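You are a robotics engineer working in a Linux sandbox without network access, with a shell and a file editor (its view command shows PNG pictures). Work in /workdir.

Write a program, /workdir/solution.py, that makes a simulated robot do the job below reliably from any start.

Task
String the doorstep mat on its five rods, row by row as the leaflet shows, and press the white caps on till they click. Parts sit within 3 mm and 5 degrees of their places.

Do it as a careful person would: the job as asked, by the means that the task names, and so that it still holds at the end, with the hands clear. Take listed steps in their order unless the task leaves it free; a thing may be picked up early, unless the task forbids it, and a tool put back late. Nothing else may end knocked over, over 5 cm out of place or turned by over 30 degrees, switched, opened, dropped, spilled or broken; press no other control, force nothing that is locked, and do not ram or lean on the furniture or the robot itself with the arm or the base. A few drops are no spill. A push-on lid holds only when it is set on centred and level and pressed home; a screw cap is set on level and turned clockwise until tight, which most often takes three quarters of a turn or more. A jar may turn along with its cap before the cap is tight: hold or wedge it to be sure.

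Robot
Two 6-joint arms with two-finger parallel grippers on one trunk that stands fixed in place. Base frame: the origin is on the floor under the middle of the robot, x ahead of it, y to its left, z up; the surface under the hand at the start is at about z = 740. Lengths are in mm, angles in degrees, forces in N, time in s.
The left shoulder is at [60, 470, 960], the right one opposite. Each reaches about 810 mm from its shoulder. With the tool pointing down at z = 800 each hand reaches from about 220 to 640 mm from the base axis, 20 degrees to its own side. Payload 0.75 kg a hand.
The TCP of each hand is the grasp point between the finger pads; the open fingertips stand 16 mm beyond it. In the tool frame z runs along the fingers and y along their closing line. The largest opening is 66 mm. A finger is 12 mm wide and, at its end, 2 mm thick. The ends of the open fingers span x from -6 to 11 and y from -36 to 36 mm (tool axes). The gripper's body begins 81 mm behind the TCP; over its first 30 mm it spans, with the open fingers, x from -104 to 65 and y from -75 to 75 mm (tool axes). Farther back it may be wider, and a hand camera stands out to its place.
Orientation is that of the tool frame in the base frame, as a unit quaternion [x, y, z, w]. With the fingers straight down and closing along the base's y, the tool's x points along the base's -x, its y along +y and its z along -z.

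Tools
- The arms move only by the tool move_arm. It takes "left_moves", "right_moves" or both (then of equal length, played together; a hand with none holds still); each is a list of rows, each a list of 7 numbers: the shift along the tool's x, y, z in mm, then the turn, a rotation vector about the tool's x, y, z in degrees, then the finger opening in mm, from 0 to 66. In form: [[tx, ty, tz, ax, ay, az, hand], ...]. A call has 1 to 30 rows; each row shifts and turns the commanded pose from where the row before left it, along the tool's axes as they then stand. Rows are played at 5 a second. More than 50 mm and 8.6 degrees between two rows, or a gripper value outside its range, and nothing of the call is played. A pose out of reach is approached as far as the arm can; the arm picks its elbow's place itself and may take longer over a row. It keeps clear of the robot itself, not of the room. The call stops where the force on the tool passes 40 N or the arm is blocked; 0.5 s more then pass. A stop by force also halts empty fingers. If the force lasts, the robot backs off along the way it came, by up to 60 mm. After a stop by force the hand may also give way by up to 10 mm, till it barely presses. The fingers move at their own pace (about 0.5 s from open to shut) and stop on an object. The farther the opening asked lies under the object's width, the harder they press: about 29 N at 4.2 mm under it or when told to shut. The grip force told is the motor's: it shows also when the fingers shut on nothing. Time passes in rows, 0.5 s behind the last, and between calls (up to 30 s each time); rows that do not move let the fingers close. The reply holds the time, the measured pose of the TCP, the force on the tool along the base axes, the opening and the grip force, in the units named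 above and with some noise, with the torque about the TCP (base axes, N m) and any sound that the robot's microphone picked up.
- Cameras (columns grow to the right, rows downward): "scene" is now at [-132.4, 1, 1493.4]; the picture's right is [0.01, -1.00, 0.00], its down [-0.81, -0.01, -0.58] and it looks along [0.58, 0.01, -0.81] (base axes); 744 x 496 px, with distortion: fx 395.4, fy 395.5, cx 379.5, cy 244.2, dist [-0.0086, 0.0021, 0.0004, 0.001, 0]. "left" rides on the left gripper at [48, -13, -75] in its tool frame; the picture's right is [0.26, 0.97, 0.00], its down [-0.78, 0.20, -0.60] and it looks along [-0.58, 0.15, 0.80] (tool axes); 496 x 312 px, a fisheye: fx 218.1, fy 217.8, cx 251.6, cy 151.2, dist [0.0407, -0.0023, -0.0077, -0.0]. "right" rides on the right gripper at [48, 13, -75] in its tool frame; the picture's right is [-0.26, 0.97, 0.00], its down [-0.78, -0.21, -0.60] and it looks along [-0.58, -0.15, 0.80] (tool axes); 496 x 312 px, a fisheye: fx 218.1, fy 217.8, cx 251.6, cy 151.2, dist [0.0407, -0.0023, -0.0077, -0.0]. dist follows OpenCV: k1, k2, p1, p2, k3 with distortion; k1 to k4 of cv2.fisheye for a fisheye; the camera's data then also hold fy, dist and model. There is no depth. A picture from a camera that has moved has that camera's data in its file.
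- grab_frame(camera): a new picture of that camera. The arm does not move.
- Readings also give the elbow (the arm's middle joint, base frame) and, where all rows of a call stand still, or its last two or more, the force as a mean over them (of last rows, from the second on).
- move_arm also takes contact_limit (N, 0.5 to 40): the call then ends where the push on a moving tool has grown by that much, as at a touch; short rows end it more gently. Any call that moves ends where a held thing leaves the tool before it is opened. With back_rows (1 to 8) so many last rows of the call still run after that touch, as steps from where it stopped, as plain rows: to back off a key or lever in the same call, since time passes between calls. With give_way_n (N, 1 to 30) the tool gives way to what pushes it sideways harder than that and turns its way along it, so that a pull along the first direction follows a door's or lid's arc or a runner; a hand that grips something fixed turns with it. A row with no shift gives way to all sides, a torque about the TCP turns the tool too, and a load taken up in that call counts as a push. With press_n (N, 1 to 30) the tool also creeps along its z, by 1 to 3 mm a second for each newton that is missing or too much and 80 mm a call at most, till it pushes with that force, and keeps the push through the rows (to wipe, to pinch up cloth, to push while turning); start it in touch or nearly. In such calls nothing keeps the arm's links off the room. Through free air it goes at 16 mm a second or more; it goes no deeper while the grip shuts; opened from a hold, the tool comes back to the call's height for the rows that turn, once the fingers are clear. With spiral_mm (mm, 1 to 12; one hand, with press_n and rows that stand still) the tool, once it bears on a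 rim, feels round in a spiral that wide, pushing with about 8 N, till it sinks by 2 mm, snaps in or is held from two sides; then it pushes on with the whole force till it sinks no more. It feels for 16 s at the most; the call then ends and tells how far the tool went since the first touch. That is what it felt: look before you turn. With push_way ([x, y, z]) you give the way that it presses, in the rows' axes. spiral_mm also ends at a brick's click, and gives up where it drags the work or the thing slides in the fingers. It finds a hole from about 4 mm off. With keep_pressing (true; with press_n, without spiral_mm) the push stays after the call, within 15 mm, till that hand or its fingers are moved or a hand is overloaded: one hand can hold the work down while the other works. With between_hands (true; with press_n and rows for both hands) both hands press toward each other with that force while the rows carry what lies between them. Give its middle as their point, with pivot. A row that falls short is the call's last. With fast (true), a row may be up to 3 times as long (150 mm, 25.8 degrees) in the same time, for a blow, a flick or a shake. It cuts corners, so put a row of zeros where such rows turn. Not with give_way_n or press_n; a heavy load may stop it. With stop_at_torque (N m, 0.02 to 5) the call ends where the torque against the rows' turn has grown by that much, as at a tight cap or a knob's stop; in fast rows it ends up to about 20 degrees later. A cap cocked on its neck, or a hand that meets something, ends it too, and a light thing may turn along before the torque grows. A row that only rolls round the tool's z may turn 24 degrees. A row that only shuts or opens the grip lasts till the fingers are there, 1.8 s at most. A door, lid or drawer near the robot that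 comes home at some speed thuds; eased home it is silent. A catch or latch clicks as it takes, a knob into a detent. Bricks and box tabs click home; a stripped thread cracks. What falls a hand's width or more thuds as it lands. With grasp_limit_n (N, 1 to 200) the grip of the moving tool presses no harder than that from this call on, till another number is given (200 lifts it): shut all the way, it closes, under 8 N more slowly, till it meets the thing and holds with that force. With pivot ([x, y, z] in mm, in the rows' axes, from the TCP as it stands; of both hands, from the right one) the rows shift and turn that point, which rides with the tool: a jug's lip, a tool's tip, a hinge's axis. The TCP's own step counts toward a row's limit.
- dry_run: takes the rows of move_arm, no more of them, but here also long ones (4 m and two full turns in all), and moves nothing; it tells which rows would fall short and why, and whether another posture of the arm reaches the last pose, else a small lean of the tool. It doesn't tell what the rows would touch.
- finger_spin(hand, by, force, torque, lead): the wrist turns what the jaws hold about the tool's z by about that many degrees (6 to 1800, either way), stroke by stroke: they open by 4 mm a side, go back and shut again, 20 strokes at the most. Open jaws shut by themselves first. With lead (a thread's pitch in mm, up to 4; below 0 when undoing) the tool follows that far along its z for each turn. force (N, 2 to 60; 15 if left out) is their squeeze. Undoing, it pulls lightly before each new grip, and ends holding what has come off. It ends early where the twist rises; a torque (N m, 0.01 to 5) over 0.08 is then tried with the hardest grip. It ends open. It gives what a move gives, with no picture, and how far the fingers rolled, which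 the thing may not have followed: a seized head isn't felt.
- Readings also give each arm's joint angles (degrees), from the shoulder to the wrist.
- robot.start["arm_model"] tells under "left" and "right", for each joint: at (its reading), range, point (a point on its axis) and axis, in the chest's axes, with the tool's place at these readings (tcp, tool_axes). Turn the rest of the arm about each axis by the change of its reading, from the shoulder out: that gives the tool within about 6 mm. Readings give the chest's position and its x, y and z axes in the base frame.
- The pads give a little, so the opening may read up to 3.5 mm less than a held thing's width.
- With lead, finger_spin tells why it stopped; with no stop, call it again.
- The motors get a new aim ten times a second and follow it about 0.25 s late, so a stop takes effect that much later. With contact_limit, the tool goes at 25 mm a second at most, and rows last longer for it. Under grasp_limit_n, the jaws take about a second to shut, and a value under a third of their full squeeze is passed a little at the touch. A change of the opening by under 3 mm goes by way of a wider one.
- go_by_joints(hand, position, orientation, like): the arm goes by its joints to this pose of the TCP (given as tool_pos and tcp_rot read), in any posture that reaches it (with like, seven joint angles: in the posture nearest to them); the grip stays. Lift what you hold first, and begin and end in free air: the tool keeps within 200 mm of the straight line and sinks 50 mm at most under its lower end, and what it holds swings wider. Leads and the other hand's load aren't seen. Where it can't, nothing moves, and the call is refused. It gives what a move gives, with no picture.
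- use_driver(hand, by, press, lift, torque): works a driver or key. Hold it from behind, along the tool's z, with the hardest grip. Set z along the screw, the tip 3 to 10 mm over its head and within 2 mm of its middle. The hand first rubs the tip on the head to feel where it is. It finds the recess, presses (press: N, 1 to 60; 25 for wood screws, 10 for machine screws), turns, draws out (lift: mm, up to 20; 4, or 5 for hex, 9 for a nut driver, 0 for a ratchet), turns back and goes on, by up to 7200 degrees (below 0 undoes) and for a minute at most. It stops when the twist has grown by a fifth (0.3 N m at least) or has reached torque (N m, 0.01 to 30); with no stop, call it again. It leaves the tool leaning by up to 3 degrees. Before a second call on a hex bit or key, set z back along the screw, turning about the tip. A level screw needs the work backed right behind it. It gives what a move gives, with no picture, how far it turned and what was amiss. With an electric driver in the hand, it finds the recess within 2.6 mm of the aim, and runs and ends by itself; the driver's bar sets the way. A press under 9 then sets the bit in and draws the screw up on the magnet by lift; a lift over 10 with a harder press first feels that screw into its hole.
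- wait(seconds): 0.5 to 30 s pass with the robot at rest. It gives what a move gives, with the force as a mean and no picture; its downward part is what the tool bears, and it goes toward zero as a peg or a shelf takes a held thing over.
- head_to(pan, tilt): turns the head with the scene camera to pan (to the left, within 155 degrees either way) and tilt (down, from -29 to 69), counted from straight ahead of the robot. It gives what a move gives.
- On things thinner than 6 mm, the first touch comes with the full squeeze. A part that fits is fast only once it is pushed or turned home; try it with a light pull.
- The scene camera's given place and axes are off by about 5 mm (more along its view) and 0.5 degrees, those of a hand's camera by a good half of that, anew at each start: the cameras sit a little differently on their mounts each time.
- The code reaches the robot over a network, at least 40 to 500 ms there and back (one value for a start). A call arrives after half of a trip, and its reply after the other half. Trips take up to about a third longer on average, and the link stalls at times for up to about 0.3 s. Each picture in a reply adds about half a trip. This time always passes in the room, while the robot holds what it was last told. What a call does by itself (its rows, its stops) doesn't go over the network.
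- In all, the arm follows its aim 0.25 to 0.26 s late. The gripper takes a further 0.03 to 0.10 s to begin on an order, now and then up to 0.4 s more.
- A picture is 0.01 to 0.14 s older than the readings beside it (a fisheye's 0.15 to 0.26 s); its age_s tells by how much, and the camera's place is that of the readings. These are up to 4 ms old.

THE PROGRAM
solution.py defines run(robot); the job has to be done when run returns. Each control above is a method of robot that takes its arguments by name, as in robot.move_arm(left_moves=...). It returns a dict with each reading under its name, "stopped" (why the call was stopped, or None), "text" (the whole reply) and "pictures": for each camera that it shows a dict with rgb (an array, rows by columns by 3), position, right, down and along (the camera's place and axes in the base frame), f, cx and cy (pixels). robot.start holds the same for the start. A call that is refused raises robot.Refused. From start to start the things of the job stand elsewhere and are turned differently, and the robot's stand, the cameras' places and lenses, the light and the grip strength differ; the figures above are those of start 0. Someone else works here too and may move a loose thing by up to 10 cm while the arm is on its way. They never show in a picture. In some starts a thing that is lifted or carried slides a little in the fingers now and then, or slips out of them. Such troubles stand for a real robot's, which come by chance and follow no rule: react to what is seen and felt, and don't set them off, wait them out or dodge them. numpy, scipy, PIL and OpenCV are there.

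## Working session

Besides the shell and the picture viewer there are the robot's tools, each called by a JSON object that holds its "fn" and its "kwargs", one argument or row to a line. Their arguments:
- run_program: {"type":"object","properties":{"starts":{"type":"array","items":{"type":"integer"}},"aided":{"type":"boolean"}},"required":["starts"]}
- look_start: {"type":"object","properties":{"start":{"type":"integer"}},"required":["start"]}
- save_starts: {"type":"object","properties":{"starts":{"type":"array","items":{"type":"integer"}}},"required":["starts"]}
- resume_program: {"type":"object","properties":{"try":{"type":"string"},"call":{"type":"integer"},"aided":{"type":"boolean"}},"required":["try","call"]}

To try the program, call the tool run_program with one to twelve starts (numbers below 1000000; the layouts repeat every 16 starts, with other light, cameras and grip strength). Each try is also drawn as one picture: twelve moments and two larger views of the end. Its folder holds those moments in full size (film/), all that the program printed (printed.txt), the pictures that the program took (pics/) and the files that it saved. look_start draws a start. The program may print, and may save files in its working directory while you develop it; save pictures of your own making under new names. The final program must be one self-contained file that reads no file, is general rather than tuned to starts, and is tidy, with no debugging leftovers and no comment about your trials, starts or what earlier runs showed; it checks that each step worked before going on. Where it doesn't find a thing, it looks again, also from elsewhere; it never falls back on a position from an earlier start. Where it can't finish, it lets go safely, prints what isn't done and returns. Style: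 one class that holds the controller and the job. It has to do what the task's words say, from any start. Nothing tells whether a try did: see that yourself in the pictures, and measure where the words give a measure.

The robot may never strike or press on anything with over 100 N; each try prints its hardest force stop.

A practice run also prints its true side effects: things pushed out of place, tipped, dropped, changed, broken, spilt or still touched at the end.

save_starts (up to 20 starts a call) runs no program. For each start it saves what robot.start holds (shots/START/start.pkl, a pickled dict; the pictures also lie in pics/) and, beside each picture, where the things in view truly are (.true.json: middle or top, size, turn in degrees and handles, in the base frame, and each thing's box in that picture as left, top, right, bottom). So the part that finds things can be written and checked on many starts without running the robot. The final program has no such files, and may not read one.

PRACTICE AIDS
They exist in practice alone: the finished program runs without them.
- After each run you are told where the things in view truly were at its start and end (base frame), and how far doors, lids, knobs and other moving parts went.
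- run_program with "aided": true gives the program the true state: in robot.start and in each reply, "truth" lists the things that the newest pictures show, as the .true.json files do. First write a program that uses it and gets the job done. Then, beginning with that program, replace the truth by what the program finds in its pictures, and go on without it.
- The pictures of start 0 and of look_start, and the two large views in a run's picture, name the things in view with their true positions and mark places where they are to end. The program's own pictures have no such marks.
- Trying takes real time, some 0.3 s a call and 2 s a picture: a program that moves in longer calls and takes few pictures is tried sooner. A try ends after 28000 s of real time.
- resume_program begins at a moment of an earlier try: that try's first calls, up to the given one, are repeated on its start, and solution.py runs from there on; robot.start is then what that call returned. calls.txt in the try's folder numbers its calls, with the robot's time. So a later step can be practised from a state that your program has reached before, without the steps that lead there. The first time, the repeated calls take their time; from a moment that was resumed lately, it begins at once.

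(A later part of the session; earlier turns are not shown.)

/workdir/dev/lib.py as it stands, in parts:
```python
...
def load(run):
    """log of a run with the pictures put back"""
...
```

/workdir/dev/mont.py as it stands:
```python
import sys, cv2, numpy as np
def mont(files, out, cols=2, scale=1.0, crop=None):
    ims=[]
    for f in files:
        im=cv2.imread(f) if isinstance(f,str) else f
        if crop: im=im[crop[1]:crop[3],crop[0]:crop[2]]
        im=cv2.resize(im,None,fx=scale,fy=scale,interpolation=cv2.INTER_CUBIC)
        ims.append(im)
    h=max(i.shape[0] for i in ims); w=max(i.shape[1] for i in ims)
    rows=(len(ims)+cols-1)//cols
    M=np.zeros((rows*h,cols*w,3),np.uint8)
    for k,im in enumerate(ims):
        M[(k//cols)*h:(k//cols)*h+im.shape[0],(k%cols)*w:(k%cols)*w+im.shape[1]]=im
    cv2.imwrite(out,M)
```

{"fn": "run_program", "kwargs": {
  "starts": [52,58,48,49,51,59],
  "aided": true
}}

```text
start 52: the program ran to its end; ended at 1862 s after 1099 calls; force stops 0; side effects: none; picture: runs/016_start52/film.png
truly, at the start (base frame, mm): black mat link middle [352.0, 414.0, 764.0], turned -88.0 degrees; black mat link middle [444.0, 511.0, 762.0], turned 38.0 degrees; round spacer middle [525.0, 225.0, 764.0], turned -21.0 degrees; red mat link middle [435.0, -231.0, 764.0], turned -99.0 degrees; red mat link middle [527.0, -157.0, 764.0], turned 93.0 degrees; round spacer middle [548.0, 532.0, 755.0], turned -109.0 degrees; black mat link middle [736.0, 323.0, 764.0], turned -70.0 degrees; black mat link middle [612.0, 348.0, 764.0], turned -100.0 degrees; round spacer middle [363.0, 303.0, 764.0], turned -175.0 degrees; red mat link middle [666.0, -262.0, 764.0], turned 13.0 degrees; red mat link middle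 [363.0, -313.0, 764.0], turned 82.0 degrees; round spacer middle [484.0, 315.0, 764.0], turned 132.0 degrees; long edge strip middle [403.0, 75.0, 760.0], turned -109.0 degrees; rod cap middle [512.0, -512.0, 749.0], turned -173.0 degrees; rod cap middle [507.0, -384.0, 758.0], turned -145.0 degrees; rod cap middle [548.0, -344.0, 758.0], turned -63.0 degrees
truly, at the end (base frame, mm): black mat link middle [606.0, 152.0, 854.0], turned -90.0 degrees; black mat link middle [606.0, -7.0, 854.0], turned 90.0 degrees; round spacer middle [606.0, -128.0, 794.0], turned -39.0 degrees; red mat link middle [606.0, 73.0, 884.0], turned -90.0 degrees; red mat link middle [607.0, 73.0, 824.0], turned 90.0 degrees; round spacer middle [606.0, 193.0, 884.0], turned -22.0 degrees; black mat link middle [607.0, -8.0, 794.0], turned 90.0 degrees; black mat link middle [606.0, 153.0, 794.0], turned -90.0 degrees; round spacer middle [606.0, -127.0, 854.0], turned -144.0 degrees; red mat link middle [606.0, -87.0, 824.0], turned 91.0 degrees; red mat link middle [606.0, -87.0, 884.0], turned -90.0 degrees; round spacer middle [606.0, 193.0, 824.0], turned -70.0 degrees; long edge strip middle [606.0, 32.0, 910.0], turned -90.0 degrees; rod cap middle [606.0, -127.0, 931.0], turned -174.0 degrees; rod cap middle [606.0, 33.0, 931.0], turned 21.0 degrees; rod cap middle [606.0, 193.0, 931.0], turned 69.0 degrees
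filled 18 setbacks 4 cpu 158

start 58: the program ran to its end; ended at 1903 s after 1004 calls; force stops 0; side effects: none; picture: runs/016_start58/film.png
truly, at the start (base frame, mm): black mat link middle [464.0, -21.0, 764.0], turned -53.0 degrees; black mat link middle [674.0, 371.0, 764.0], turned -29.0 degrees; round spacer middle [452.0, 278.0, 764.0], turned 115.0 degrees; red mat link middle [344.0, -360.0, 764.0], turned -107.0 degrees; red mat link middle [524.0, -481.0, 764.0], turned 151.0 degrees; round spacer middle [444.0, 91.0, 764.0], turned -33.0 degrees; black mat link middle [488.0, 114.0, 764.0], turned -90.0 degrees; black mat link middle [518.0, 481.0, 752.0], turned -5.0 degrees; round spacer middle [469.0, 338.0, 764.0], turned 167.0 degrees; red mat link middle [452.0, -181.0, 764.0], turned -116.0 degrees; red mat link middle [649.0, -486.0, 764.0], turned 52.0 degrees; round spacer middle [348.0, 352.0, 764.0], turned -95.0 degrees; long edge strip middle [331.0, 32.0, 760.0], turned 82.0 degrees; rod cap middle [285.0, -341.0, 753.0], turned -12.0 degrees; rod cap middle [425.0, -347.0, 758.0], turned -48.0 degrees; rod cap middle [450.0, -283.0, 758.0], turned 73.0 degrees
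truly, at the end (base frame, mm): black mat link middle [557.0, 104.0, 794.0], turned -90.0 degrees; black mat link middle [556.0, 104.0, 854.0], turned -90.0 degrees; round spacer middle [557.0, 143.0, 824.0], turned 37.0 degrees; red mat link middle [557.0, -137.0, 824.0], turned 90.0 degrees; red mat link middle [556.0, 23.0, 884.0], turned -90.0 degrees; round spacer middle [557.0, -177.0, 794.0], turned 35.0 degrees; black mat link middle [557.0, -56.0, 794.0], turned 90.0 degrees; black mat link middle [557.0, -57.0, 854.0], turned 90.0 degrees; round spacer middle [557.0, -176.0, 854.0], turned -143.0 degrees; red mat link middle [557.0, 23.0, 824.0], turned -90.0 degrees; red mat link middle [557.0, -137.0, 884.0], turned 90.0 degrees; round spacer middle [556.0, 144.0, 884.0], turned 3.0 degrees; long edge strip middle [556.0, -17.0, 910.0], turned 90.0 degrees; rod cap middle [556.0, -177.0, 931.0], turned -129.0 degrees; rod cap middle [556.0, -97.0, 931.0], turned 29.0 degrees; rod cap middle [556.0, 63.0, 931.0], turned 180.0 degrees
filled 18 setbacks 2 cpu 232

start 48: the program ran to its end; ended at 1534 s after 931 calls; force stops 0; side effects: none; picture: runs/016_start48/film.png
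truly, at the start (base frame, mm): black mat link middle [392.0, 174.0, 764.0], turned -12.0 degrees; black mat link middle [345.0, 262.0, 764.0], turned -40.0 degrees; round spacer middle [358.0, 472.0, 755.0], turned -46.0 degrees; red mat link middle [313.0, -248.0, 764.0], turned -118.0 degrees; red mat link middle [665.0, -311.0, 764.0], turned -67.0 degrees; round spacer middle [556.0, 247.0, 764.0], turned -109.0 degrees; black mat link middle [569.0, 305.0, 764.0], turned 13.0 degrees; black mat link middle [687.0, 262.0, 764.0], turned -53.0 degrees; round spacer middle [562.0, 466.0, 755.0], turned 136.0 degrees; red mat link middle [357.0, -45.0, 764.0], turned 119.0 degrees; red mat link middle [543.0, -387.0, 764.0], turned 42.0 degrees; round spacer middle [598.0, 413.0, 764.0], turned -80.0 degrees; long edge strip middle [481.0, 13.0, 760.0], turned 88.0 degrees; rod cap middle [336.0, -469.0, 758.0], turned -17.0 degrees; rod cap middle [441.0, -391.0, 758.0], turned 74.0 degrees; rod cap middle [443.0, -508.0, 749.0], turned 115.0 degrees
truly, at the end (base frame, mm): black mat link middle [556.0, -57.0, 794.0], turned -90.0 degrees; black mat link middle [556.0, -56.0, 854.0], turned 90.0 degrees; round spacer middle [556.0, 143.0, 884.0], turned -58.0 degrees; red mat link middle [556.0, -136.0, 884.0], turned 90.0 degrees; red mat link middle [556.0, 23.0, 824.0], turned 90.0 degrees; round spacer middle [556.0, -177.0, 794.0], turned -97.0 degrees; black mat link middle [556.0, 103.0, 854.0], turned -90.0 degrees; black mat link middle [557.0, 103.0, 794.0], turned -90.0 degrees; round spacer middle [556.0, -176.0, 854.0], turned -172.0 degrees; red mat link middle [556.0, 23.0, 884.0], turned 90.0 degrees; red mat link middle [556.0, -136.0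, 824.0], turned 90.0 degrees; round spacer middle [556.0, 143.0, 824.0], turned -48.0 degrees; long edge strip middle [556.0, -16.0, 910.0], turned 90.0 degrees; rod cap middle [556.0, -176.0, 931.0], turned 129.0 degrees; rod cap middle [556.0, 144.0, 931.0], turned -96.0 degrees; rod cap middle [556.0, -96.0, 931.0], turned -76.0 degrees
filled 18 setbacks 0 cpu 104

start 49: the program ran to its end; ended at 1293 s after 891 calls; force stops 0; side effects: none; picture: runs/016_start49/film.png
truly, at the start (base frame, mm): black mat link middle [317.0, 414.0, 764.0], turned -60.0 degrees; black mat link middle [486.0, 463.0, 762.0], turned 48.0 degrees; round spacer middle [575.0, 446.0, 764.0], turned 36.0 degrees; red mat link middle [348.0, -236.0, 764.0], turned 86.0 degrees; red mat link middle [511.0, -496.0, 762.0], turned -95.0 degrees; round spacer middle [680.0, 303.0, 764.0], turned 32.0 degrees; black mat link middle [488.0, 205.0, 764.0], turned -89.0 degrees; black mat link middle [531.0, 298.0, 764.0], turned 95.0 degrees; round spacer middle [681.0, 237.0, 764.0], turned -25.0 degrees; red mat link middle [614.0, -179.0, 764.0], turned 88.0 degrees; red mat link middle [476.0, -197.0, 764.0], turned 144.0 degrees; round spacer middle [351.0, 178.0, 764.0], turned 131.0 degrees; long edge strip middle [434.0, 110.0, 760.0], turned 93.0 degrees; rod cap middle [334.0, -386.0, 758.0], turned 61.0 degrees; rod cap middle [473.0, -311.0, 758.0], turned -74.0 degrees; rod cap middle [527.0, -343.0, 758.0], turned 89.0 degrees
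truly, at the end (base frame, mm): black mat link middle [556.0, -56.0, 854.0], turned -90.0 degrees; black mat link middle [556.0, 104.0, 854.0], turned -90.0 degrees; round spacer middle [556.0, 143.0, 884.0], turned -4.0 degrees; red mat link middle [556.0, 23.0, 884.0], turned -90.0 degrees; red mat link middle [556.0, -137.0, 884.0], turned -90.0 degrees; round spacer middle [556.0, 144.0, 824.0], turned 38.0 degrees; black mat link middle [557.0, 103.0, 794.0], turned -90.0 degrees; black mat link middle [556.0, -56.0, 794.0], turned 90.0 degrees; round spacer middle [556.0, -176.0, 794.0], turned -98.0 degrees; red mat link middle [557.0, 23.0, 824.0], turned 90.0 degrees; red mat link middle [556.0, -137.0, 824.0], turned -90.0 degrees; round spacer middle [555.0, -177.0, 854.0], turned 132.0 degrees; long edge strip middle [556.0, -16.0, 910.0], turned 90.0 degrees; rod cap middle [556.0, -177.0, 931.0], turned -18.0 degrees; rod cap middle [556.0, 143.0, 931.0], turned -170.0 degrees; rod cap middle [556.0, 63.0, 931.0], turned -163.0 degrees
filled 18 setbacks 1 cpu 107

start 51: the program ran to its end; ended at 1270 s after 855 calls; force stops 0; side effects: none; picture: runs/016_start51/film.png
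truly, at the start (base frame, mm): black mat link middle [349.0, 488.0, 755.0], turned -171.0 degrees; black mat link middle [633.0, 292.0, 764.0], turned -95.0 degrees; round spacer middle [421.0, 169.0, 764.0], turned 37.0 degrees; red mat link middle [451.0, -499.0, 761.0], turned 34.0 degrees; red mat link middle [436.0, -302.0, 764.0], turned -90.0 degrees; round spacer middle [377.0, 156.0, 764.0], turned 166.0 degrees; black mat link middle [394.0, 257.0, 764.0], turned 178.0 degrees; black mat link middle [551.0, 441.0, 764.0], turned -162.0 degrees; round spacer middle [442.0, 322.0, 764.0], turned 175.0 degrees; red mat link middle [669.0, -446.0, 764.0], turned -76.0 degrees; red mat link middle [303.0, -366.0, 764.0], turned 91.0 degrees; round spacer middle [498.0, 145.0, 764.0], turned 157.0 degrees; long edge strip middle [413.0, -69.0, 760.0], turned 67.0 degrees; rod cap middle [401.0, -256.0, 758.0], turned -176.0 degrees; rod cap middle [440.0, -404.0, 758.0], turned 177.0 degrees; rod cap middle [476.0, -407.0, 758.0], turned -90.0 degrees
truly, at the end (base frame, mm): black mat link middle [556.0, -56.0, 854.0], turned 90.0 degrees; black mat link middle [556.0, 104.0, 794.0], turned -90.0 degrees; round spacer middle [557.0, 144.0, 824.0], turned 158.0 degrees; red mat link middle [556.0, 23.0, 884.0], turned 90.0 degrees; red mat link middle [556.0, 24.0, 824.0], turned -90.0 degrees; round spacer middle [556.0, -176.0, 854.0], turned 168.0 degrees; black mat link middle [556.0, -57.0, 794.0], turned -90.0 degrees; black mat link middle [556.0, 103.0, 854.0], turned 90.0 degrees; round spacer middle [556.0, 144.0, 884.0], turned 172.0 degrees; red mat link middle [556.0, -136.0, 824.0], turned 90.0 degrees; red mat link middle [556.0, -136.0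, 884.0], turned -90.0 degrees; round spacer middle [556.0, -177.0, 794.0], turned -104.0 degrees; long edge strip middle [556.0, -16.0, 910.0], turned 90.0 degrees; rod cap middle [556.0, 64.0, 931.0], turned -98.0 degrees; rod cap middle [556.0, -176.0, 931.0], turned -98.0 degrees; rod cap middle [556.0, -16.0, 931.0], turned 9.0 degrees
filled 18 setbacks 0 cpu 98

start 59: the program ran to its end; ended at 1457 s after 883 calls; force stops 0; side effects: none; picture: runs/016_start59/film.png
truly, at the start (base frame, mm): black mat link middle [395.0, 429.0, 764.0], turned 161.0 degrees; black mat link middle [322.0, -16.0, 764.0], turned 62.0 degrees; round spacer middle [323.0, 280.0, 764.0], turned -42.0 degrees; red mat link middle [345.0, -241.0, 764.0], turned -119.0 degrees; red mat link middle [453.0, -235.0, 764.0], turned 74.0 degrees; round spacer middle [392.0, 272.0, 764.0], turned 78.0 degrees; black mat link middle [628.0, 445.0, 764.0], turned -157.0 degrees; black mat link middle [494.0, 312.0, 764.0], turned -15.0 degrees; round spacer middle [356.0, 190.0, 764.0], turned -18.0 degrees; red mat link middle [506.0, -302.0, 764.0], turned -90.0 degrees; red mat link middle [671.0, -310.0, 764.0], turned 3.0 degrees; round spacer middle [646.0, 335.0, 764.0], turned -106.0 degrees; long edge strip middle [443.0, 62.0, 760.0], turned -91.0 degrees; rod cap middle [285.0, -483.0, 750.0], turned 120.0 degrees; rod cap middle [363.0, -370.0, 758.0], turned -50.0 degrees; rod cap middle [453.0, -471.0, 758.0], turned 141.0 degrees
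truly, at the end (base frame, mm): black mat link middle [556.0, -56.0, 854.0], turned -90.0 degrees; black mat link middle [556.0, -57.0, 794.0], turned 90.0 degrees; round spacer middle [556.0, 144.0, 884.0], turned -29.0 degrees; red mat link middle [557.0, -136.0, 884.0], turned 90.0 degrees; red mat link middle [556.0, -137.0, 824.0], turned 90.0 degrees; round spacer middle [556.0, 144.0, 824.0], turned 85.0 degrees; black mat link middle [556.0, 104.0, 854.0], turned 90.0 degrees; black mat link middle [557.0, 104.0, 794.0], turned -90.0 degrees; round spacer middle [556.0, -176.0, 854.0], turned -11.0 degrees; red mat link middle [556.0, 24.0, 824.0], turned -90.0 degrees; red mat link middle [556.0, 24.0, 884.0], turned -90.0 degrees; round spacer middle [556.0, -177.0, 794.0], turned 52.0 degrees; long edge strip middle [556.0, -16.0, 910.0], turned -90.0 degrees; rod cap middle [556.0, -176.0, 931.0], turned 113.0 degrees; rod cap middle [556.0, -16.0, 931.0], turned 64.0 degrees; rod cap middle [556.0, -96.0, 931.0], turned 134.0 degrees
filled 18 setbacks 1 cpu 132
```

```bash
cd /workdir/dev; cat > summ.py <<'E'
import sys,glob,pickle,re
for d in sorted(glob.glob('/workdir/runs/'+sys.argv[1])):
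    L=open(d+'/log.txt').read().splitlines(); log=pickle.load(open(d+'/log.pkl','rb'))
    print('==',d.split('/')[-1],'thuds',[i for i,c in enumerate(log) if 'thud' in c[2].get('text','')])
    pr=[];cur=None
    for l in L:
        w=l.split()
        if len(w)<2: continue
        if w[1]=='PLAN': cur=[w[3][0]+('' if ' rods ' in l else '>'),0]; pr.append(cur)
        if w[1]=='probe': cur[1]+=1
        if w[1] in('SETBACK','STOP') or 'Error' in l: print('  ',l[:170])
    print('  ',' '.join(a+(str(n) if n!=1 and '>' not in a else '') for a,n in pr))
E
python summ.py '016*'
```

```text
== 016_start48 thuds []
   b b> b s> s s r> r r b b> b s> s s r r e> e c> c c c c c
== 016_start49 thuds []
   594 SETBACK the red link is not where it was seen
   b b> b s> s s r r b b> b s s r r e c> c c c c c
== 016_start51 thuds []
   b b> b s> s s r r b b> b s s r r e c> c c c c c
== 016_start52 thuds []
   910 SETBACK the cap sits badly in the fingers
   926 SETBACK the cap has moved
   952 SETBACK the cap sits badly in the fingers
   978 SETBACK the cap sits badly in the fingers
   b b> b s> s s r> r r b b> b s> s s r> r r e> e2 c> c c> c c0 c0 c0 c0 c c c
== 016_start58 thuds [211]
   409 SETBACK the fingers did not close on the black link
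   746 SETBACK the edge strip sits badly in the fingers
   b b> b s s r r b b0 b> b s> s s r r e7 e c> c c c c c
== 016_start59 thuds []
   541 SETBACK the red link sits badly in the fingers
   b b s> s s r> r r b b> b s s r0 r r e c> c c c c c3
```

View /workdir/runs/016_start52/film.png

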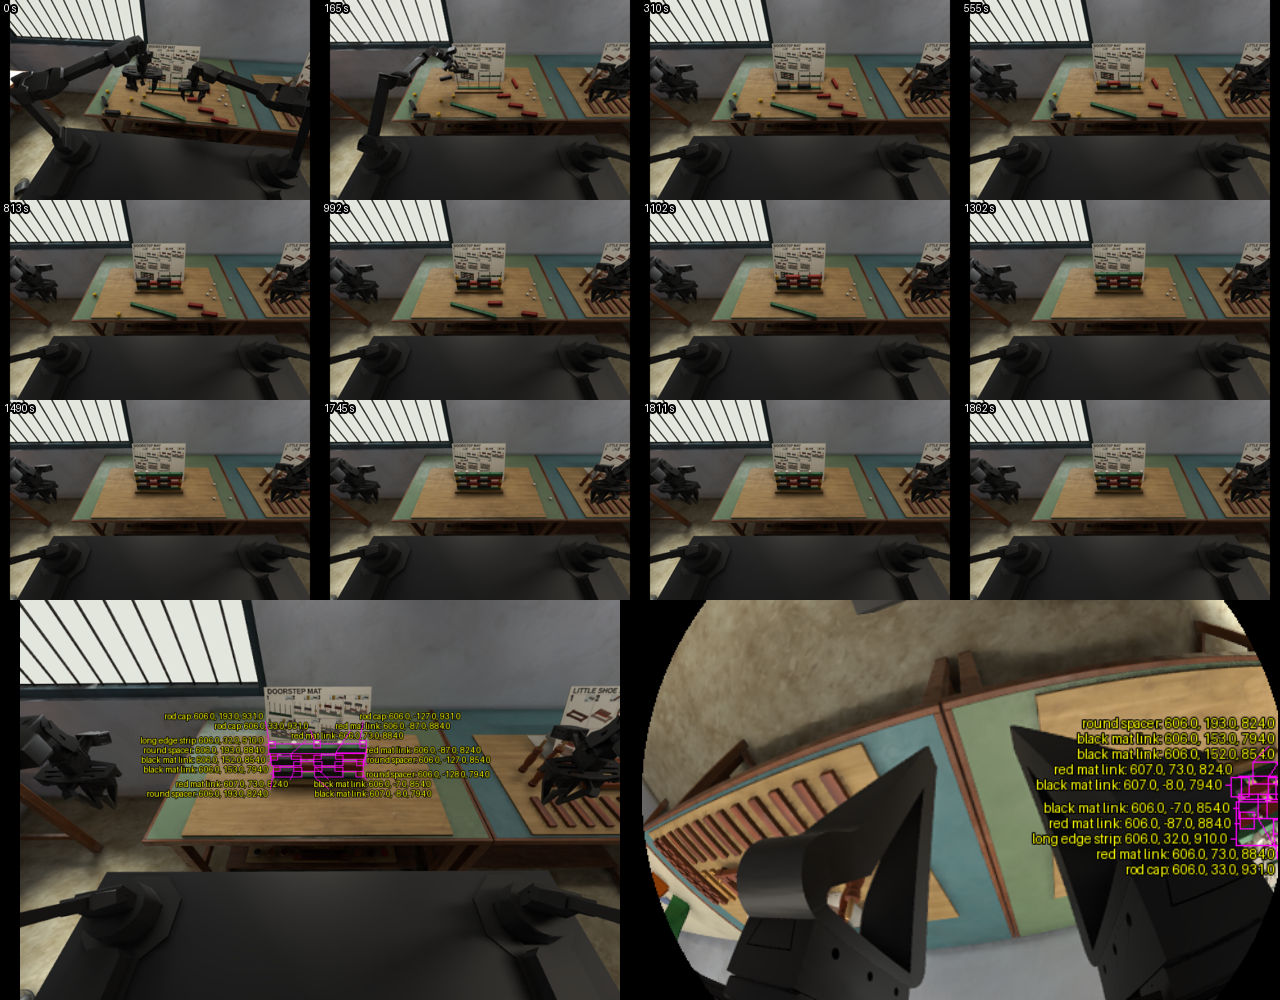

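```bash
cd /workdir/runs; awk '$1>=180 && $1<=215' 016_start58/log.txt | cut -c1-170 | grep -v "depth" | tail -22; echo; awk '$1>=640 && $1<=790' 016_start58/log.txt | grep -E "PLAN|held|probe|SETB|gripped|inspect|near" | cut -c1-170
```

```text
193   near [0.08 -0.63 0.16 -0.06 -0.18 -0.13] [0.70 0.73]
194   gripped 23.10 23.20
195     glide [0.0 0.0 25.1] miss [-0.20 -0.32 -0.38 -0.06 -0.25 -0.15] F [6.1 5.3 -4.9] w 23.10 q3 92.44
197   held [-1.9 0.2 0.4 0.0 0.1 0.0] 0.62 at [405.3 -13.7 789.3]
198     travel [556.2 -65.8 989.3] miss [0.5 -1.8 -4.0 -0.2 0.9 0.0] w 23.10
199     glide [-0.5 1.8 -8.0] miss [1.3 -1.0 -1.8 -0.1 -0.1 0.0] F [16.1 7.4 0.1] w 23.10 q3 44.14
201   held [-0.11 0.04 0.25 -0.12 -0.12 0.06] 0.60 at [558.0 -56.6 959.3]
201   probe (0, 0) 16.88 43.53
202     glide [-1.1 0.5 -5.3] miss [-0.29 -0.94 -0.39 -0.02 -0.03 0.16] F [14.3 6.2 -0.5] w 23.10 q3 45.93
203     glide [0.3 0.9 -4.0] miss [-0.1 0.7 4.2 0.2 -0.2 -0.2] F [10.6 4.8 -0.6] w 23.10 q3 46.09
204     glide [0.1 -0.7 -4.0] miss [-0.1 1.1 1.7 0.3 -0.4 0.1] F [11.8 6.3 0.1] w 23.10 q3 46.55
205     glide [0.1 -1.1 -4.0] miss [-1.8 0.7 -1.8 0.3 0.3 -0.2] F [5.1 3.6 -1.8] w 23.10 q3 47.89
206     glide [1.8 -0.7 -4.0] miss [0.0 0.7 -1.5 -0.3 0.4 -0.0] F [-10.6 -4.7 -1.4] w 23.10 q3 46.83
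207     glide [0.0 0.0 -4.0] miss [0.11 0.01 -0.76 0.01 -0.27 0.22] F [2.5 3.3 2.9] w 23.10 q3 47.59
209   held [-0.07 -0.03 0.16 -0.27 -0.04 -0.02] 0.64 at [556.7 -55.1 934.8]
210     glide [-0.1 -0.7 -27.6] miss [-0.7 0.7 2.5 -0.1 0.1 -0.1] F [2.1 3.5 3.1] w 23.10 q3 51.68
212     glide [0.0 0.0 42.1] miss [0.6 -0.4 -2.2 -0.1 0.3 -0.3] F [-0.5 1.0 -3.4] w 35.10 q3 46.09
213     travel [250.0 -520.0 1050.0] miss [-1.0 -0.6 -2.5 1.2 -0.8 -0.3] w 35.10
214   changes [0.02 0.03 0.05]
214   sits black link scene [0.17 -0.10 0.63] 0.58 1.00
215   changes [0.02 0.02 0.05]
215   sits spacer scene [0.00 -0.01 0.01] 0.18 0.01

647   held [-0.03 0.12 -0.02 -0.13 -0.11 -0.15] 0.71 at [556.4 -134.9 932.5]
656   inspect edge strip [330.8 33.3 760.5] [0.74 -0.02 0.22] up 1.00 [0.76] 1.00
656 PLAN 5 edge strip [330.8 33.3 760.5] right 5.12 rods [-10.0 0.0 11.5] lean 49 49 depth 35 t 1264
660   near [-0.16 0.21 0.08 0.16 -0.05 0.04] [0.78]
665   near [-0.15 0.27 0.15 0.19 -0.03 0.07] [0.79 0.65]
666   gripped 23.80 23.20
669   held [6.1 0.3 -11.0 0.2 4.8 0.1] 0.52 at [331.1 18.6 784.6]
674   held [-2.2 0.6 4.1 0.6 -3.6 0.5] 0.49 at [556.1 -11.0 955.8]
676   held [-3.6 1.0 3.9 0.8 0.8 0.9] 0.56 at [554.8 -5.6 955.0]
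681   held [-0.10 0.21 0.15 0.11 0.05 0.17] 0.50 at [556.6 -15.3 956.5]
681   probe (0, 0) 2.07 35.00
685   held [0.16 0.02 -0.19 -0.11 0.12 -0.06] 0.49 at [558.2 -16.9 947.1]
689   held [-0.17 0.31 -0.03 0.17 -0.09 0.22] 0.52 at [556.6 -15.3 955.8]
689   probe (0, 0) 1.93 35.00
694   held [0.26 0.07 -0.28 -0.11 0.17 -0.05] 0.52 at [557.3 -16.1 947.6]
697   held [-0.03 -0.21 0.25 -0.21 -0.20 -0.18] 0.52 at [556.1 -16.8 958.9]
697   probe (2, 0.5) 2.01 35.00
704   held [-0.06 0.06 0.03 -0.03 0.20 0.01] 0.49 at [559.0 -17.8 946.7]
707   held [-0.01 -0.20 0.17 -0.15 -0.21 -0.13] 0.52 at [554.6 -17.0 951.5]
707   probe (-2, -0.5) 1.92 35.00
715   held [3.8 0.2 -4.9 0.0 0.2 0.1] 0.52 at [555.8 -19.3 946.5]
721   held [0.16 0.02 -0.11 -0.04 -0.15 -0.04] 0.51 at [555.0 -16.6 948.7]
721   probe (0, 2) 20.92 19.44
726   held [5.1 0.6 -7.0 0.3 0.3 0.4] 0.49 at [559.6 -24.2 947.0]
729   held [2.5 0.9 -3.7 0.4 -0.0 0.5] 0.47 at [556.8 -30.2 960.3]
729   probe (0, -2) 25.34 17.95
736   held [-0.27 0.56 0.04 0.11 0.20 0.32] 0.51 at [554.9 -15.8 948.3]
739   held [-0.23 0.60 0.09 0.14 0.03 0.39] 0.51 at [552.7 -15.9 953.4]
739   probe (4, 0) 29.40 17.25
745   held [-0.26 0.58 0.02 0.17 0.27 0.44] 0.50 at [559.4 -20.4 949.8]
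746 SETBACK the edge strip sits badly in the fingers
759   inspect edge strip [409.1 -14.0 760.3] [0.2 1.3 0.3] up 1.00 [0.77] 1.00
759 PLAN 5 edge strip [409.1 -14.0 760.3] right 3.67 rods [0.0 0.0 11.5] lean 50 49 depth 35 t 1447
764   near [-0.06 -0.33 -0.15 -0.18 -0.26 -0.06] [0.73]
769   near [-0.09 -0.70 0.26 -0.20 -0.39 -0.08] [0.73 0.60]
770   gripped 23.50 23.20
773   held [-7.8 0.2 0.8 0.3 0.5 0.1] 0.60 at [409.9 -11.2 787.9]
777   held [5.6 0.1 -0.1 0.1 -0.5 -0.1] 0.52 at [557.0 -19.9 950.2]
782   held [0.00 -0.04 0.08 -0.14 -0.07 -0.20] 0.50 at [556.5 -16.3 946.5]
782   probe (0, 0) 2.06 35.00
```

```bash
cd /workdir/runs; awk '$1>=885 && $1<=1020' 016_start52/log.txt | grep -E "PLAN|held|probe|SETB|gripped|inspect|near" | cut -c1-170; echo;  awk '$1>=515 && $1<=570' 016_start59/log.txt | grep -E "PLAN|held|probe|SETB|gripped|inspect|near" | cut -c1-170; echo; awk '$1>=588 && $1<=604' 016_start49/log.txt | grep -E "PLAN|held|probe|SETB|gripped|inspect|near|found" | cut -c1-170
```

```text
891   inspect cap [502.5 -386.2 759.0] [1.0 -1.9 1.0] up 0.00 [0.44] 1.00
894   inspect cap [501.9 -384.2 757.9] [0.41 0.11 -0.10] up 1.00 [0.62 0.68] 1.00
894 PLAN 6 cap [501.9 -384.2 757.9] right 6.44 rods [-8.0 0.0 13.9] lean 49 50 depth 12 t 1508
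898   near [0.27 0.23 -0.29 -0.09 -0.07 -0.10] [0.67]
903   near [0.30 0.05 -0.33 -0.14 -0.09 -0.14] [0.67 0.46]
904   gripped 18.40 20.00
907   held [-1.3 0.4 -0.8 -0.1 1.4 0.0] 0.57 at [505.9 -383.5 790.0]
910   held [0.5 0.1 1.2 -0.0 -5.9 0.0] 0.72 at [599.9 36.8 952.8]
910 SETBACK the cap sits badly in the fingers
922   inspect cap [368.9 75.7 757.7] [-1.4 0.3 -0.3] up 1.00 [0.64] 0.89
922 PLAN 6 cap [368.9 75.7 757.7] left 4.26 rods [-3.5 0.0 12.7] lean 39 40 depth 12 t 1567
926   near [2.0 0.4 -0.2 -0.0 -0.0 -0.0] [0.23]
926 SETBACK the cap has moved
930   inspect cap [368.6 75.6 757.7] [-1.8 0.3 -0.3] up 1.00 [0.64] 0.88
930 PLAN 6 cap [368.6 75.6 757.7] left 4.26 rods [-3.5 0.0 12.7] lean 39 40 depth 12 t 1590
936   near [3.1 -0.2 -0.9 -0.0 -0.0 -0.0] [0.36]
944   near [2.8 -0.4 -2.0 -0.1 0.1 -0.1] [0.53 0.68]
945   gripped 18.70 20.00
948   held [-0.23 -0.14 0.01 0.02 -0.50 -0.02] 0.47 at [371.9 74.0 782.6]
952   held [-0.8 0.2 -0.1 -0.0 -5.0 -0.0] 0.54 at [601.3 34.0 945.5]
952 SETBACK the cap sits badly in the fingers
964   inspect cap [448.8 -44.7 757.8] [-0.9 1.9 -0.2] up 1.00 [0.63] 0.71
964 PLAN 6 cap [448.8 -44.7 757.8] left 4.27 rods [-3.5 0.0 12.7] lean 40 40 depth 12 t 1653
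968   near [0.53 -0.54 -0.39 -0.03 0.01 -0.03] [0.65]
974   near [1.4 -0.7 -1.2 -0.1 -0.1 -0.2] [0.69 0.68]
975   gripped 18.70 20.00
978   held [-1.7 -0.1 -1.0 -0.0 -9.0 0.0] 0.55 at [452.5 -44.7 785.2]
978 SETBACK the cap sits badly in the fingers
988   inspect cap [451.0 -48.1 757.8] [-1.1 1.8 -0.2] up 1.00 [0.63] 0.77
988 PLAN 6 cap [451.0 -48.1 757.8] left 4.27 rods [-3.5 0.0 12.7] lean 40 40 depth 12 t 1693
992   near [0.47 -0.53 -0.25 -0.00 0.02 0.01] [0.66]
1000   near [1.1 -0.7 -0.8 -0.1 -0.1 0.1] [0.68 0.71]
1003   gripped 19.00 20.00
1006   held [-0.03 -0.24 0.25 -0.02 -0.29 0.01] 0.56 at [451.4 -48.9 779.3]
1010   held [-0.03 -0.19 0.15 -0.00 -0.26 -0.00] 0.61 at [600.5 35.1 947.6]
1010   probe (0, 0) 1.83 12.00

518   held [-0.00 -0.03 -0.04 0.03 -0.15 0.02] 0.80 at [560.2 150.8 934.9]
528   inspect red link [680.0 -303.1 764.2] [-0.10 -0.43 0.21] up 1.00 [0.82] 1.00
528 PLAN 4 red link [680.0 -303.1 764.2] right 12.70 rods [-40.0 0.0 9.5] lean 50 49 depth 45 t 859
532   near [0.14 0.50 0.51 -0.01 -0.04 -0.12] [0.80]
537   near [0.04 0.39 0.70 -0.08 -0.05 -0.17] [0.81 0.73]
538   gripped 23.10 23.20
541   held [-0.60 0.68 -0.45 -0.12 -0.20 0.12] 0.74 at [679.8 -309.0 788.9]
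541 SETBACK the red link sits badly in the fingers
553   inspect red link [373.4 -130.3 763.8] [-0.16 -0.12 -0.13] up 1.00 [0.78] 1.00
553 PLAN 4 red link [373.4 -130.3 763.8] left 4.70 rods [-20.0 0.0 10.2] lean 43 43 depth 38 t 902
558   near [0.31 0.14 -0.17 -0.29 0.12 0.01] [0.79]
563   near [0.45 0.07 -0.19 -0.40 0.15 0.03] [0.80 0.77]
564   gripped 23.10 23.20
568   held [-0.42 -0.28 0.43 0.05 -0.18 -0.09] 0.84 at [374.0 -129.1 791.1]

594   inspect red link [496.1 -541.9 751.5] [-8.3 -46.0 -12.4] up -0.00 [0.20] 0.00
594 SETBACK the red link is not where it was seen
596   found red link [446.4 -565.7 755.0] 0.59 scene
598   inspect red link [445.4 -565.6 755.7] [-1.0 0.1 0.6] up 1.00 [0.78] 1.00
598 PLAN 4 red link [445.4 -565.6 755.7] right 0.80 rods [0.0 0.0 10.8] lean 24 24 depth 65 t 888
603   near [0.35 0.87 0.99 0.17 -0.11 0.39] [0.74]
```

```bash
cd /workdir/dev; cat tkeep.py; grep PLAN ../runs/016_start58/log.txt | head -3; python tkeep.py 016_start58:669,674,676,685,773,777
```

```text
from lib import *
def show(r,calls,s=1):
    S=state(r); ims=[]
    for c in calls:
        v=S.view(c); im=draw(v,[Record(shape=JIG if k=='jig' else SHAPES[k],pose=p) for i,k,p in S.keep if i==c],s)
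        cv2.putText(im,'%s %d'%(r[9:],c),(5,15),0,0.5,(0,255,0)); ims.append(im)
    return ims
if __name__=='__main__':
    ims=[]
    for a in sys.argv[1:]: r,c=a.split(':'); ims+=show(r,map(int,c.split(',')))
    mont(ims,'/workdir/view/m0.png',cols=min(3,len(ims)))
106 PLAN 1 black link [464.4 -19.5 763.9] left 5.20 rods [-40.0 0.0 10.8] lean 24 25 depth 116 t 245
155 PLAN 1 black link [487.8 116.4 763.6] left 17.75 rest [20.0 0.0 16.3] lean 14 15 depth 0 t 320
183 PLAN 1 black link [404.7 -13.1 764.1] right 7.38 rods [-10.0 0.0 16.2] lean 42 42 depth 93 t 380
```

View /workdir/view/m0.png

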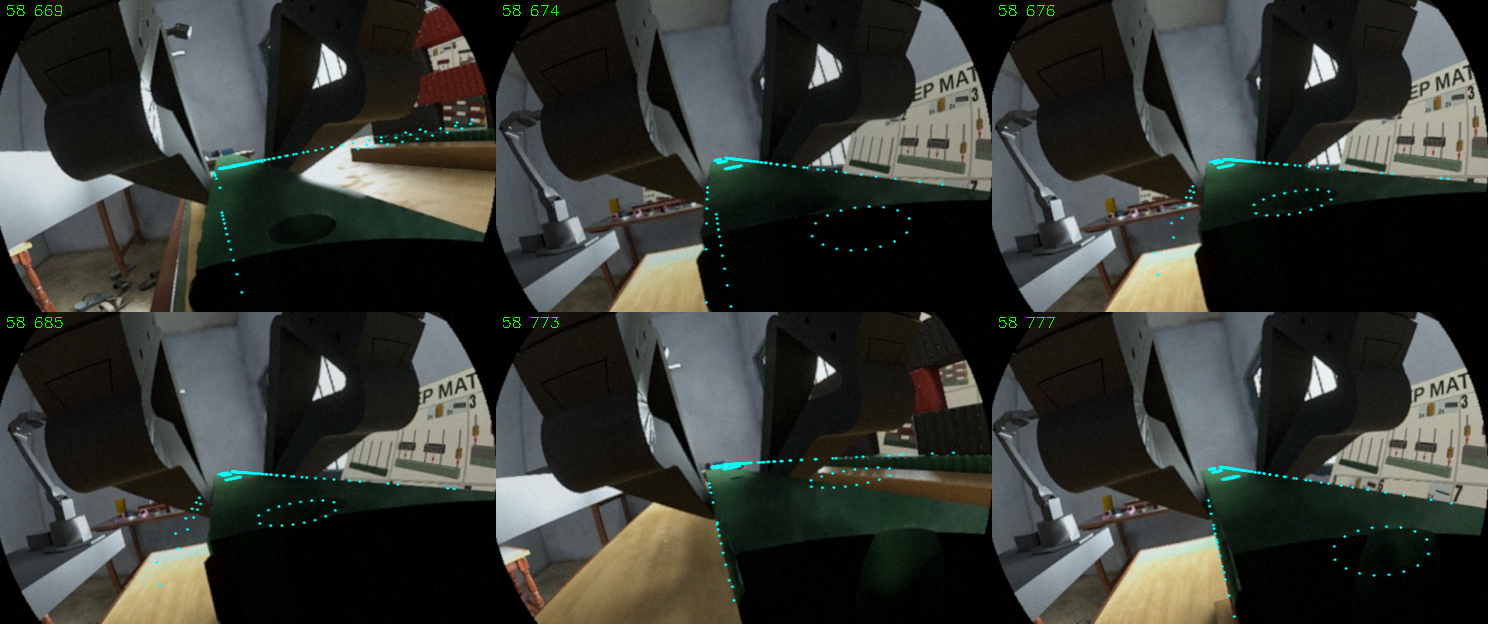

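```bash
cd /workdir/runs; for d in 014_start{5,7,9,15} 016_start{48,49,51,52,59}; do echo $d; awk '/PLAN 5/{p=1} /PLAN 6/{p=0} p' $d/log.txt | grep -E "PLAN|held|probe|SETB|gripped" | cut -c1-120; done; cat ../dev/lib.py; cat ../dev/mkheld.py ../dev/theld.py
```

```text
014_start5
632 PLAN 5 edge strip [394.9 -17.5 761.0] right 5.90 rods [-10.0 0.0 11.5] lean 50 49 depth 35 t 955
642   gripped 23.80 23.20
644   held [-0.36 0.70 0.17 0.34 0.16 0.44] 0.65 at [393.5 -16.9 783.1]
648   held [-0.4 1.0 -0.3 0.2 0.2 0.5] 0.61 at [555.6 -16.3 960.5]
648   probe (0, 0) 2.04 35.00
657   held [1.6 -0.3 -1.2 0.3 1.6 0.1] 0.68 at [556.4 -20.0 927.6]
014_start7
548 PLAN 5 edge strip [399.0 82.3 758.5] left 3.34 rods [0.0 0.0 12.2] lean 43 42 depth 35 t 969
557   gripped 23.70 23.20
559   held [3.3 -0.3 -5.3 0.5 -0.0 -0.1] 0.60 at [399.0 87.6 789.8]
564   held [-0.49 0.41 0.88 0.46 0.25 -0.92] 0.62 at [557.0 81.3 951.7]
564   probe (0, 0) 0.96 33.84
573   held [-0.16 -0.05 0.14 0.39 0.46 -0.42] 0.70 at [557.9 81.1 945.8]
579   held [-0.20 -0.05 0.46 0.37 -0.62 -0.32] 0.72 at [556.8 82.1 957.7]
579   probe (0, 0) 1.05 32.98
585   held [0.05 -0.06 -0.43 0.22 0.64 -0.02] 0.76 at [558.6 82.1 945.8]
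588   held [0.14 -0.15 -0.15 0.14 -0.47 -0.24] 0.72 at [554.0 84.5 953.2]
588   probe (2, 0.5) 1.05 32.80
598   held [0.07 -0.00 -0.19 0.15 -0.04 -0.16] 0.71 at [557.6 85.9 932.4]
014_start9
652 PLAN 5 edge strip [378.0 -1.8 760.6] left 3.56 rods [0.0 0.0 11.5] lean 49 50 depth 35 t 1032
659   gripped 23.50 23.20
661   held [-0.83 0.49 0.31 -0.16 0.28 0.01] 0.65 at [378.4 -0.1 781.3]
665   held [0.06 0.39 0.23 0.00 -0.13 -0.11] 0.67 at [561.7 34.0 947.7]
665   probe (0, 0) 1.92 35.00
675   held [-0.18 0.09 0.10 -0.10 0.01 -0.18] 0.68 at [561.9 31.5 930.4]
014_start15
622 PLAN 5 edge strip [397.3 -13.4 760.2] right 4.63 rods [-10.0 0.0 11.5] lean 49 49 depth 35 t 1013
629   gripped 23.50 23.20
631   held [-0.94 0.55 0.86 -0.38 -0.30 -0.33] 0.65 at [396.8 -11.8 783.3]
635   held [0.21 0.09 -0.14 0.07 0.19 -0.10] 0.61 at [557.9 -12.4 956.4]
635   probe (0, 0) 2.25 35.00
643   held [-0.04 0.91 -0.75 -0.07 0.26 0.25] 0.57 at [555.3 -12.3 932.5]
016_start48
661 PLAN 5 edge strip [484.4 17.7 760.6] right 27.01 rest [0.0 0.0 17.7] lean 34 34 depth 0 t 1067
673   gripped 28.10 23.20
677   held [3.1 0.9 3.2 -0.4 28.9 0.1] 0.31 at [480.5 14.5 968.8]
692 PLAN 5 edge strip [411.5 -7.6 760.4] right 6.06 rods [-10.0 0.0 11.5] lean 50 49 depth 35 t 1132
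702   gripped 23.40 23.20
705   held [-0.30 0.80 -0.26 -0.14 -0.27 0.26] 0.73 at [411.2 -9.5 781.1]
709   held [-0.19 0.31 -0.03 -0.35 -0.13 0.05] 0.65 at [560.5 -12.9 958.3]
709   probe (0, 0) 3.16 35.00
718   held [-0.22 0.75 -0.38 0.24 0.38 0.29] 0.58 at [560.2 -11.9 931.9]
016_start49
643 PLAN 5 edge strip [436.0 106.9 760.4] right 6.30 rods [-10.0 0.0 11.5] lean 49 49 depth 35 t 945
655   gripped 23.90 23.20
659   held [0.52 0.64 0.41 -0.48 -0.01 0.01] 0.75 at [433.8 104.9 785.9]
664   held [-0.17 0.05 0.16 -0.41 -0.21 -0.03] 0.75 at [556.2 -19.0 958.4]
664   probe (0, 0) 1.71 35.00
675   held [-0.09 0.21 -0.02 -0.04 0.20 0.14] 0.75 at [557.0 -20.7 931.9]
016_start51
606 PLAN 5 edge strip [418.2 -70.1 760.4] right 4.99 rods [-10.0 0.0 11.5] lean 49 49 depth 35 t 893
616   gripped 23.70 23.20
619   held [-0.07 0.93 -0.07 0.08 0.13 0.37] 0.68 at [417.3 -68.6 784.1]
623   held [-0.93 0.97 -0.11 -0.32 -0.14 0.16] 0.58 at [562.0 -17.2 952.1]
623   probe (0, 0) 3.32 35.00
634   held [-0.19 0.42 -0.15 -0.38 -0.04 0.08] 0.62 at [563.6 -17.2 931.3]
016_start52
682 PLAN 5 edge strip [398.1 75.4 760.1] left 32.45 rest [0.0 0.0 19.5] lean 0 53 depth 0 t 1126
693   gripped 23.50 23.20
696   held [-0.88 -0.32 0.13 0.01 -0.07 0.02] 0.82 at [396.2 76.6 781.7]
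711 PLAN 5 edge strip [438.4 73.8 761.1] left 13.21 rods [-40.0 -11.8 0.0] lean 19 90 depth 35 t 1211
722   gripped 21.80 22.00
725   held [-0.12 -0.31 0.41 0.13 0.03 -0.08] 0.76 at [436.8 74.4 782.2]
732   held [-2.3 0.9 3.3 -0.5 -0.2 -0.0] 0.81 at [606.1 33.1 957.3]
732   probe (0, 0) 4.99 35.00
741   held [0.02 0.17 -0.09 -0.12 -0.16 -0.13] 0.74 at [600.8 32.2 943.6]
747   held [-0.06 -0.01 0.23 -0.12 0.19 -0.01] 0.80 at [603.5 33.9 956.5]
747   probe (0, 0) 4.15 35.00
758   held [0.01 0.06 -0.04 -0.16 -0.09 -0.04] 0.79 at [602.1 34.3 925.1]
016_start59
625 PLAN 5 edge strip [447.7 69.0 760.5] right 5.16 rods [-10.0 0.0 11.5] lean 49 49 depth 35 t 1006
635   gripped 23.40 23.20
638   held [-0.37 0.87 -0.19 -0.09 0.32 0.38] 0.65 at [448.7 67.1 780.4]
643   held [-0.36 0.78 -0.32 0.22 0.09 0.31] 0.59 at [561.2 -9.3 950.8]
643   probe (0, 0) 2.86 35.00
653   held [1.1 0.0 -1.1 0.1 1.6 -0.1] 0.61 at [562.7 -11.4 927.8]
import glob,json,pickle,sys,os
for f in sorted(glob.glob('/workdir/dev/src/*.py')): exec(compile(open(f).read(),f,'exec'))
sys.path.insert(0,'/workdir/dev')
from mont import mont
np.set_printoptions(precision=2,suppress=True,linewidth=170)
SHORT={'black mat link':'black','red mat link':'red','round spacer':'spacer','long edge strip':'strip','rod cap':'cap'}
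def shot_truth(s):
    seen={}
    for f in glob.glob('/workdir/shots/%d/pics/*.true.json'%s):
        d=json.load(open(f)); d=d if isinstance(d,list) else d.get('things',d)
        for t in d: seen[(t['name'],tuple(t['centre']))]=t
    return list(seen.values())
def load(run):
    """log of a run with the pictures put back"""
    d=glob.glob('/workdir/runs/%s'%run)[0]; L=pickle.load(open(d+'/log.pkl','rb'))
    files={c:sorted(glob.glob(d+'/pics/*_%s.png'%c),key=lambda f:int(os.path.basename(f).split('_')[0])) for c in ('scene','left','right')}
    for l in L:
        for c,p in l[2].get('pictures',{}).items():
            if files[c]:
                p['file']=files[c].pop(0)
                if 'rgb' not in p: p['rgb']=cv2.imread(p['file'])[...,::-1].copy()
    return L
def truth_of(L):
    seen={}
    for l in L:
        for t in l[2].get('truth',[]): seen[(t['name'],tuple(np.round(np.array(t['centre'])/4)))]=t
    return list(seen.values())
D9=['009_start%d'%s for s in (33,35,36,37,38,39,41,42,43,45,46,47)]
KIND={'black mat link':'black link','red mat link':'red link','round spacer':'spacer','long edge strip':'edge strip','rod cap':'cap'}
def tool_of(r,n): T=shift(*r[n+'_tool_pos']); T[:3,:3]=Rotation.from_quat(r[n+'_tcp_rot']).as_matrix(); return T
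def views_of(L):
    O={n:Record(name=n,side=g,shoulder=shift(60,470*g,960),signs=np.array([-g,1,1,-g,1,-g]),error=NO_ERROR,spread=ARM_SPREAD) for n,g in (('left',1),('right',-1))}
    for n,a in O.items(): a.mount=inv(tool_of(L[0][2],n))@camera_pose(L[0][2]['pictures'][n])
    arms=list(O.values()); O['scene']=Record(name='scene',error=np.zeros(6),spread=HEAD_SPREAD); V=[]
    for i,l in enumerate(L):
        r=l[2]
        if 'left_tool_pos' in r:
            for a in arms: a.joints=sharpen(a,np.delete(r[a.name+'_joint angles'],2)*a.signs,tool_of(r,a.name)); a.width=r[a.name+'_grip_width']
        if l[0]=='grab_frame': c=l[1]['camera']; V.append(make_view(r['pictures'][c],O[c])); V[-1].call=i
    return O,V
def true_parts(L):
    P=[]
    for t in truth_of(L):
        if t['name'] in KIND:
            k=KIND[t['name']]; T=shift(*t['centre'])@turn('z',t['yaw'])@turn('x',90*(t['tilt']>60))
            P.append(Record(kind=k,shape=SHAPES[k],pose=T,tilt=t['tilt']))
    return P
def draw(v,things,s=2,crop=None):
    im=cv2.resize(v.rgb[...,::-1],None,fx=s,fy=s,interpolation=cv2.INTER_CUBIC)
    for t in things:
        p,_=model_edges(t.shape,carry(inv(t.pose),v.eye)); p=carry(t.pose,p); uv=(project(v,p[visible(v,p)])+.5)*s-.5
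        for u in uv: cv2.circle(im,tuple(np.int32(u*16)),12,(255,255,0),-1,cv2.LINE_AA,4)
    if crop is not None: im=cv2.getRectSubPix(im,crop[1],tuple(map(float,(project(v,crop[0])*s).round())))
    return im[::-1,::-1].copy() if v.on_hand else im
def calibrated(r):
    L=load(r); O,V=views_of(L); A,jig,S,M=pickle.load(open('/workdir/dev/cal_%s.p'%r,'rb'))
    for n in O: O[n].error=A[n]['error']; O[n].tint=A[n]['tint']
    for v in V: place_view(v)
    return L,O,V,Record(kind='jig',shape=JIG,pose=jig),[Record(kind=k,shape=SHAPES[k],pose=p) for k,p in S],M
def state(r):
    d=glob.glob('/workdir/runs/%s'%r)[0]; L=load(r); S=pickle.load(open(d+'/state.pkl','rb'))
    O={n:Record(name=n,side=g,shoulder=shift(60,470*g,960),signs=np.array([-g,1,1,-g,1,-g]),spread=ARM_SPREAD) for n,g in (('left',1),('right',-1))}
    for n,a in O.items(): a.mount=inv(tool_of(L[0][2],n))@camera_pose(L[0][2]['pictures'][n])
    O['scene']=Record(name='scene',spread=HEAD_SPREAD)
    for n in O: vars(O[n]).update(S['owners'][n])
    def view(i):
        c=L[i][1]['camera']; a=O[c]
        if c!='scene':
            r=[l[2] for l in L[:i] if 'left_tool_pos' in l[2]][-1]
            a.joints=sharpen(a,np.delete(r[c+'_joint angles'],2)*a.signs,tool_of(r,c)); a.width=r[c+'_grip_width']
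        return make_view(L[i][2]['pictures'][c],a)
    return Record(L=L,O=O,jig=S['jig'],keep=S['keep'],view=view)
from lib import *
import re
D=[]
for d in sorted(glob.glob('/workdir/runs/%s_*/'%sys.argv[1])):
    r=d.split('/')[-2]
    try: S=state(r)
    except Exception as e: print(r,e); continue
    calls={int(m[1]) for l in open(d+'log.txt') for m in [re.match(r'(\d+)\s+held',l)] if m}
    for i,k,p in S.keep:
        if i in calls and k in SHAPES:
            v=S.view(i); del v.linear; v.smooth=None
            D.append(Record(name='%s:%d'%(r,i),view=v,kind=k,hold=inv(v.tool)@p))
pickle.dump(D,open('/tmp/held%s.p'%sys.argv[2],'wb')); print(len(D))
from lib import *
import time
from multiprocessing import Pool
D=pickle.load(open('/tmp/heldA.p','rb'))
def prep(v):
    v=Record(**vars(v)); v.colours=None; v.smooth = cv2.GaussianBlur(v.rgb.astype(np.float32), (0, 0), 0.7); v.linear = cv2.GaussianBlur((v.rgb.astype(np.float32) / 255) ** 2.2, (0, 0), 0.7); return v
def one(i):
    d=D[i]; v=prep(d.view); rng=np.random.default_rng(i); sh=SHAPES[d.kind]
    a,g,p=rng.uniform(-1,1,3)*[1 if sh.round else 4,7,12]*(i%3>0); x,z=-g*v.tool[2,[0,2]]+a*v.tool[2,[2,0]]*[1,-1]
    prior=shift(x,0,z+8)@turn('y',p)@shift(z=-8)@d.hold; t=time.time()
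    fit=measure_gripped(v,sh,prior); h=inv(v.tool)@fit.pose
    mouths=np.outer(sh.holes,X)-sh.height/2*Z
    e=norm((carry(inv(d.hold)@h,mouths)-mouths)[:,:2],axis=1).max()
    return i,e,step_between(d.hold,h),fit.scores[0],fit.evidence,match_edges(v,sh,v.tool@d.hold,2),time.time()-t,fit.pose,(x,z,p)
if __name__=='__main__':
    R=Pool(2).map(one,range(0,len(D),int(sys.argv[1]))); ims=[]
    print(len(R),'median',np.median([r[1] for r in R]),'p90',np.percentile([r[1] for r in R],90),'t',np.mean([r[6] for r in R]))
    for i,e,s,sc,ev,m,t,pose,pert in R:
        if e>1.5 or abs(s[3:]).max()>4:
            print(D[i].name,D[i].kind,'%.1f'%e,s.round(1),'new %.2f %.0f old %.2f %.0f'%(sc,ev,m.score,m.evidence),np.round(pert))
            im=draw(D[i].view,[Record(shape=SHAPES[D[i].kind],pose=pose)],1)[60:,100:400].copy(); cv2.putText(im,D[i].name[2:],(5,15),0,0.5,(0,255,0)); ims.append(im)
    if ims: mont(ims[:15],'/workdir/view/m0.png',cols=5)
```

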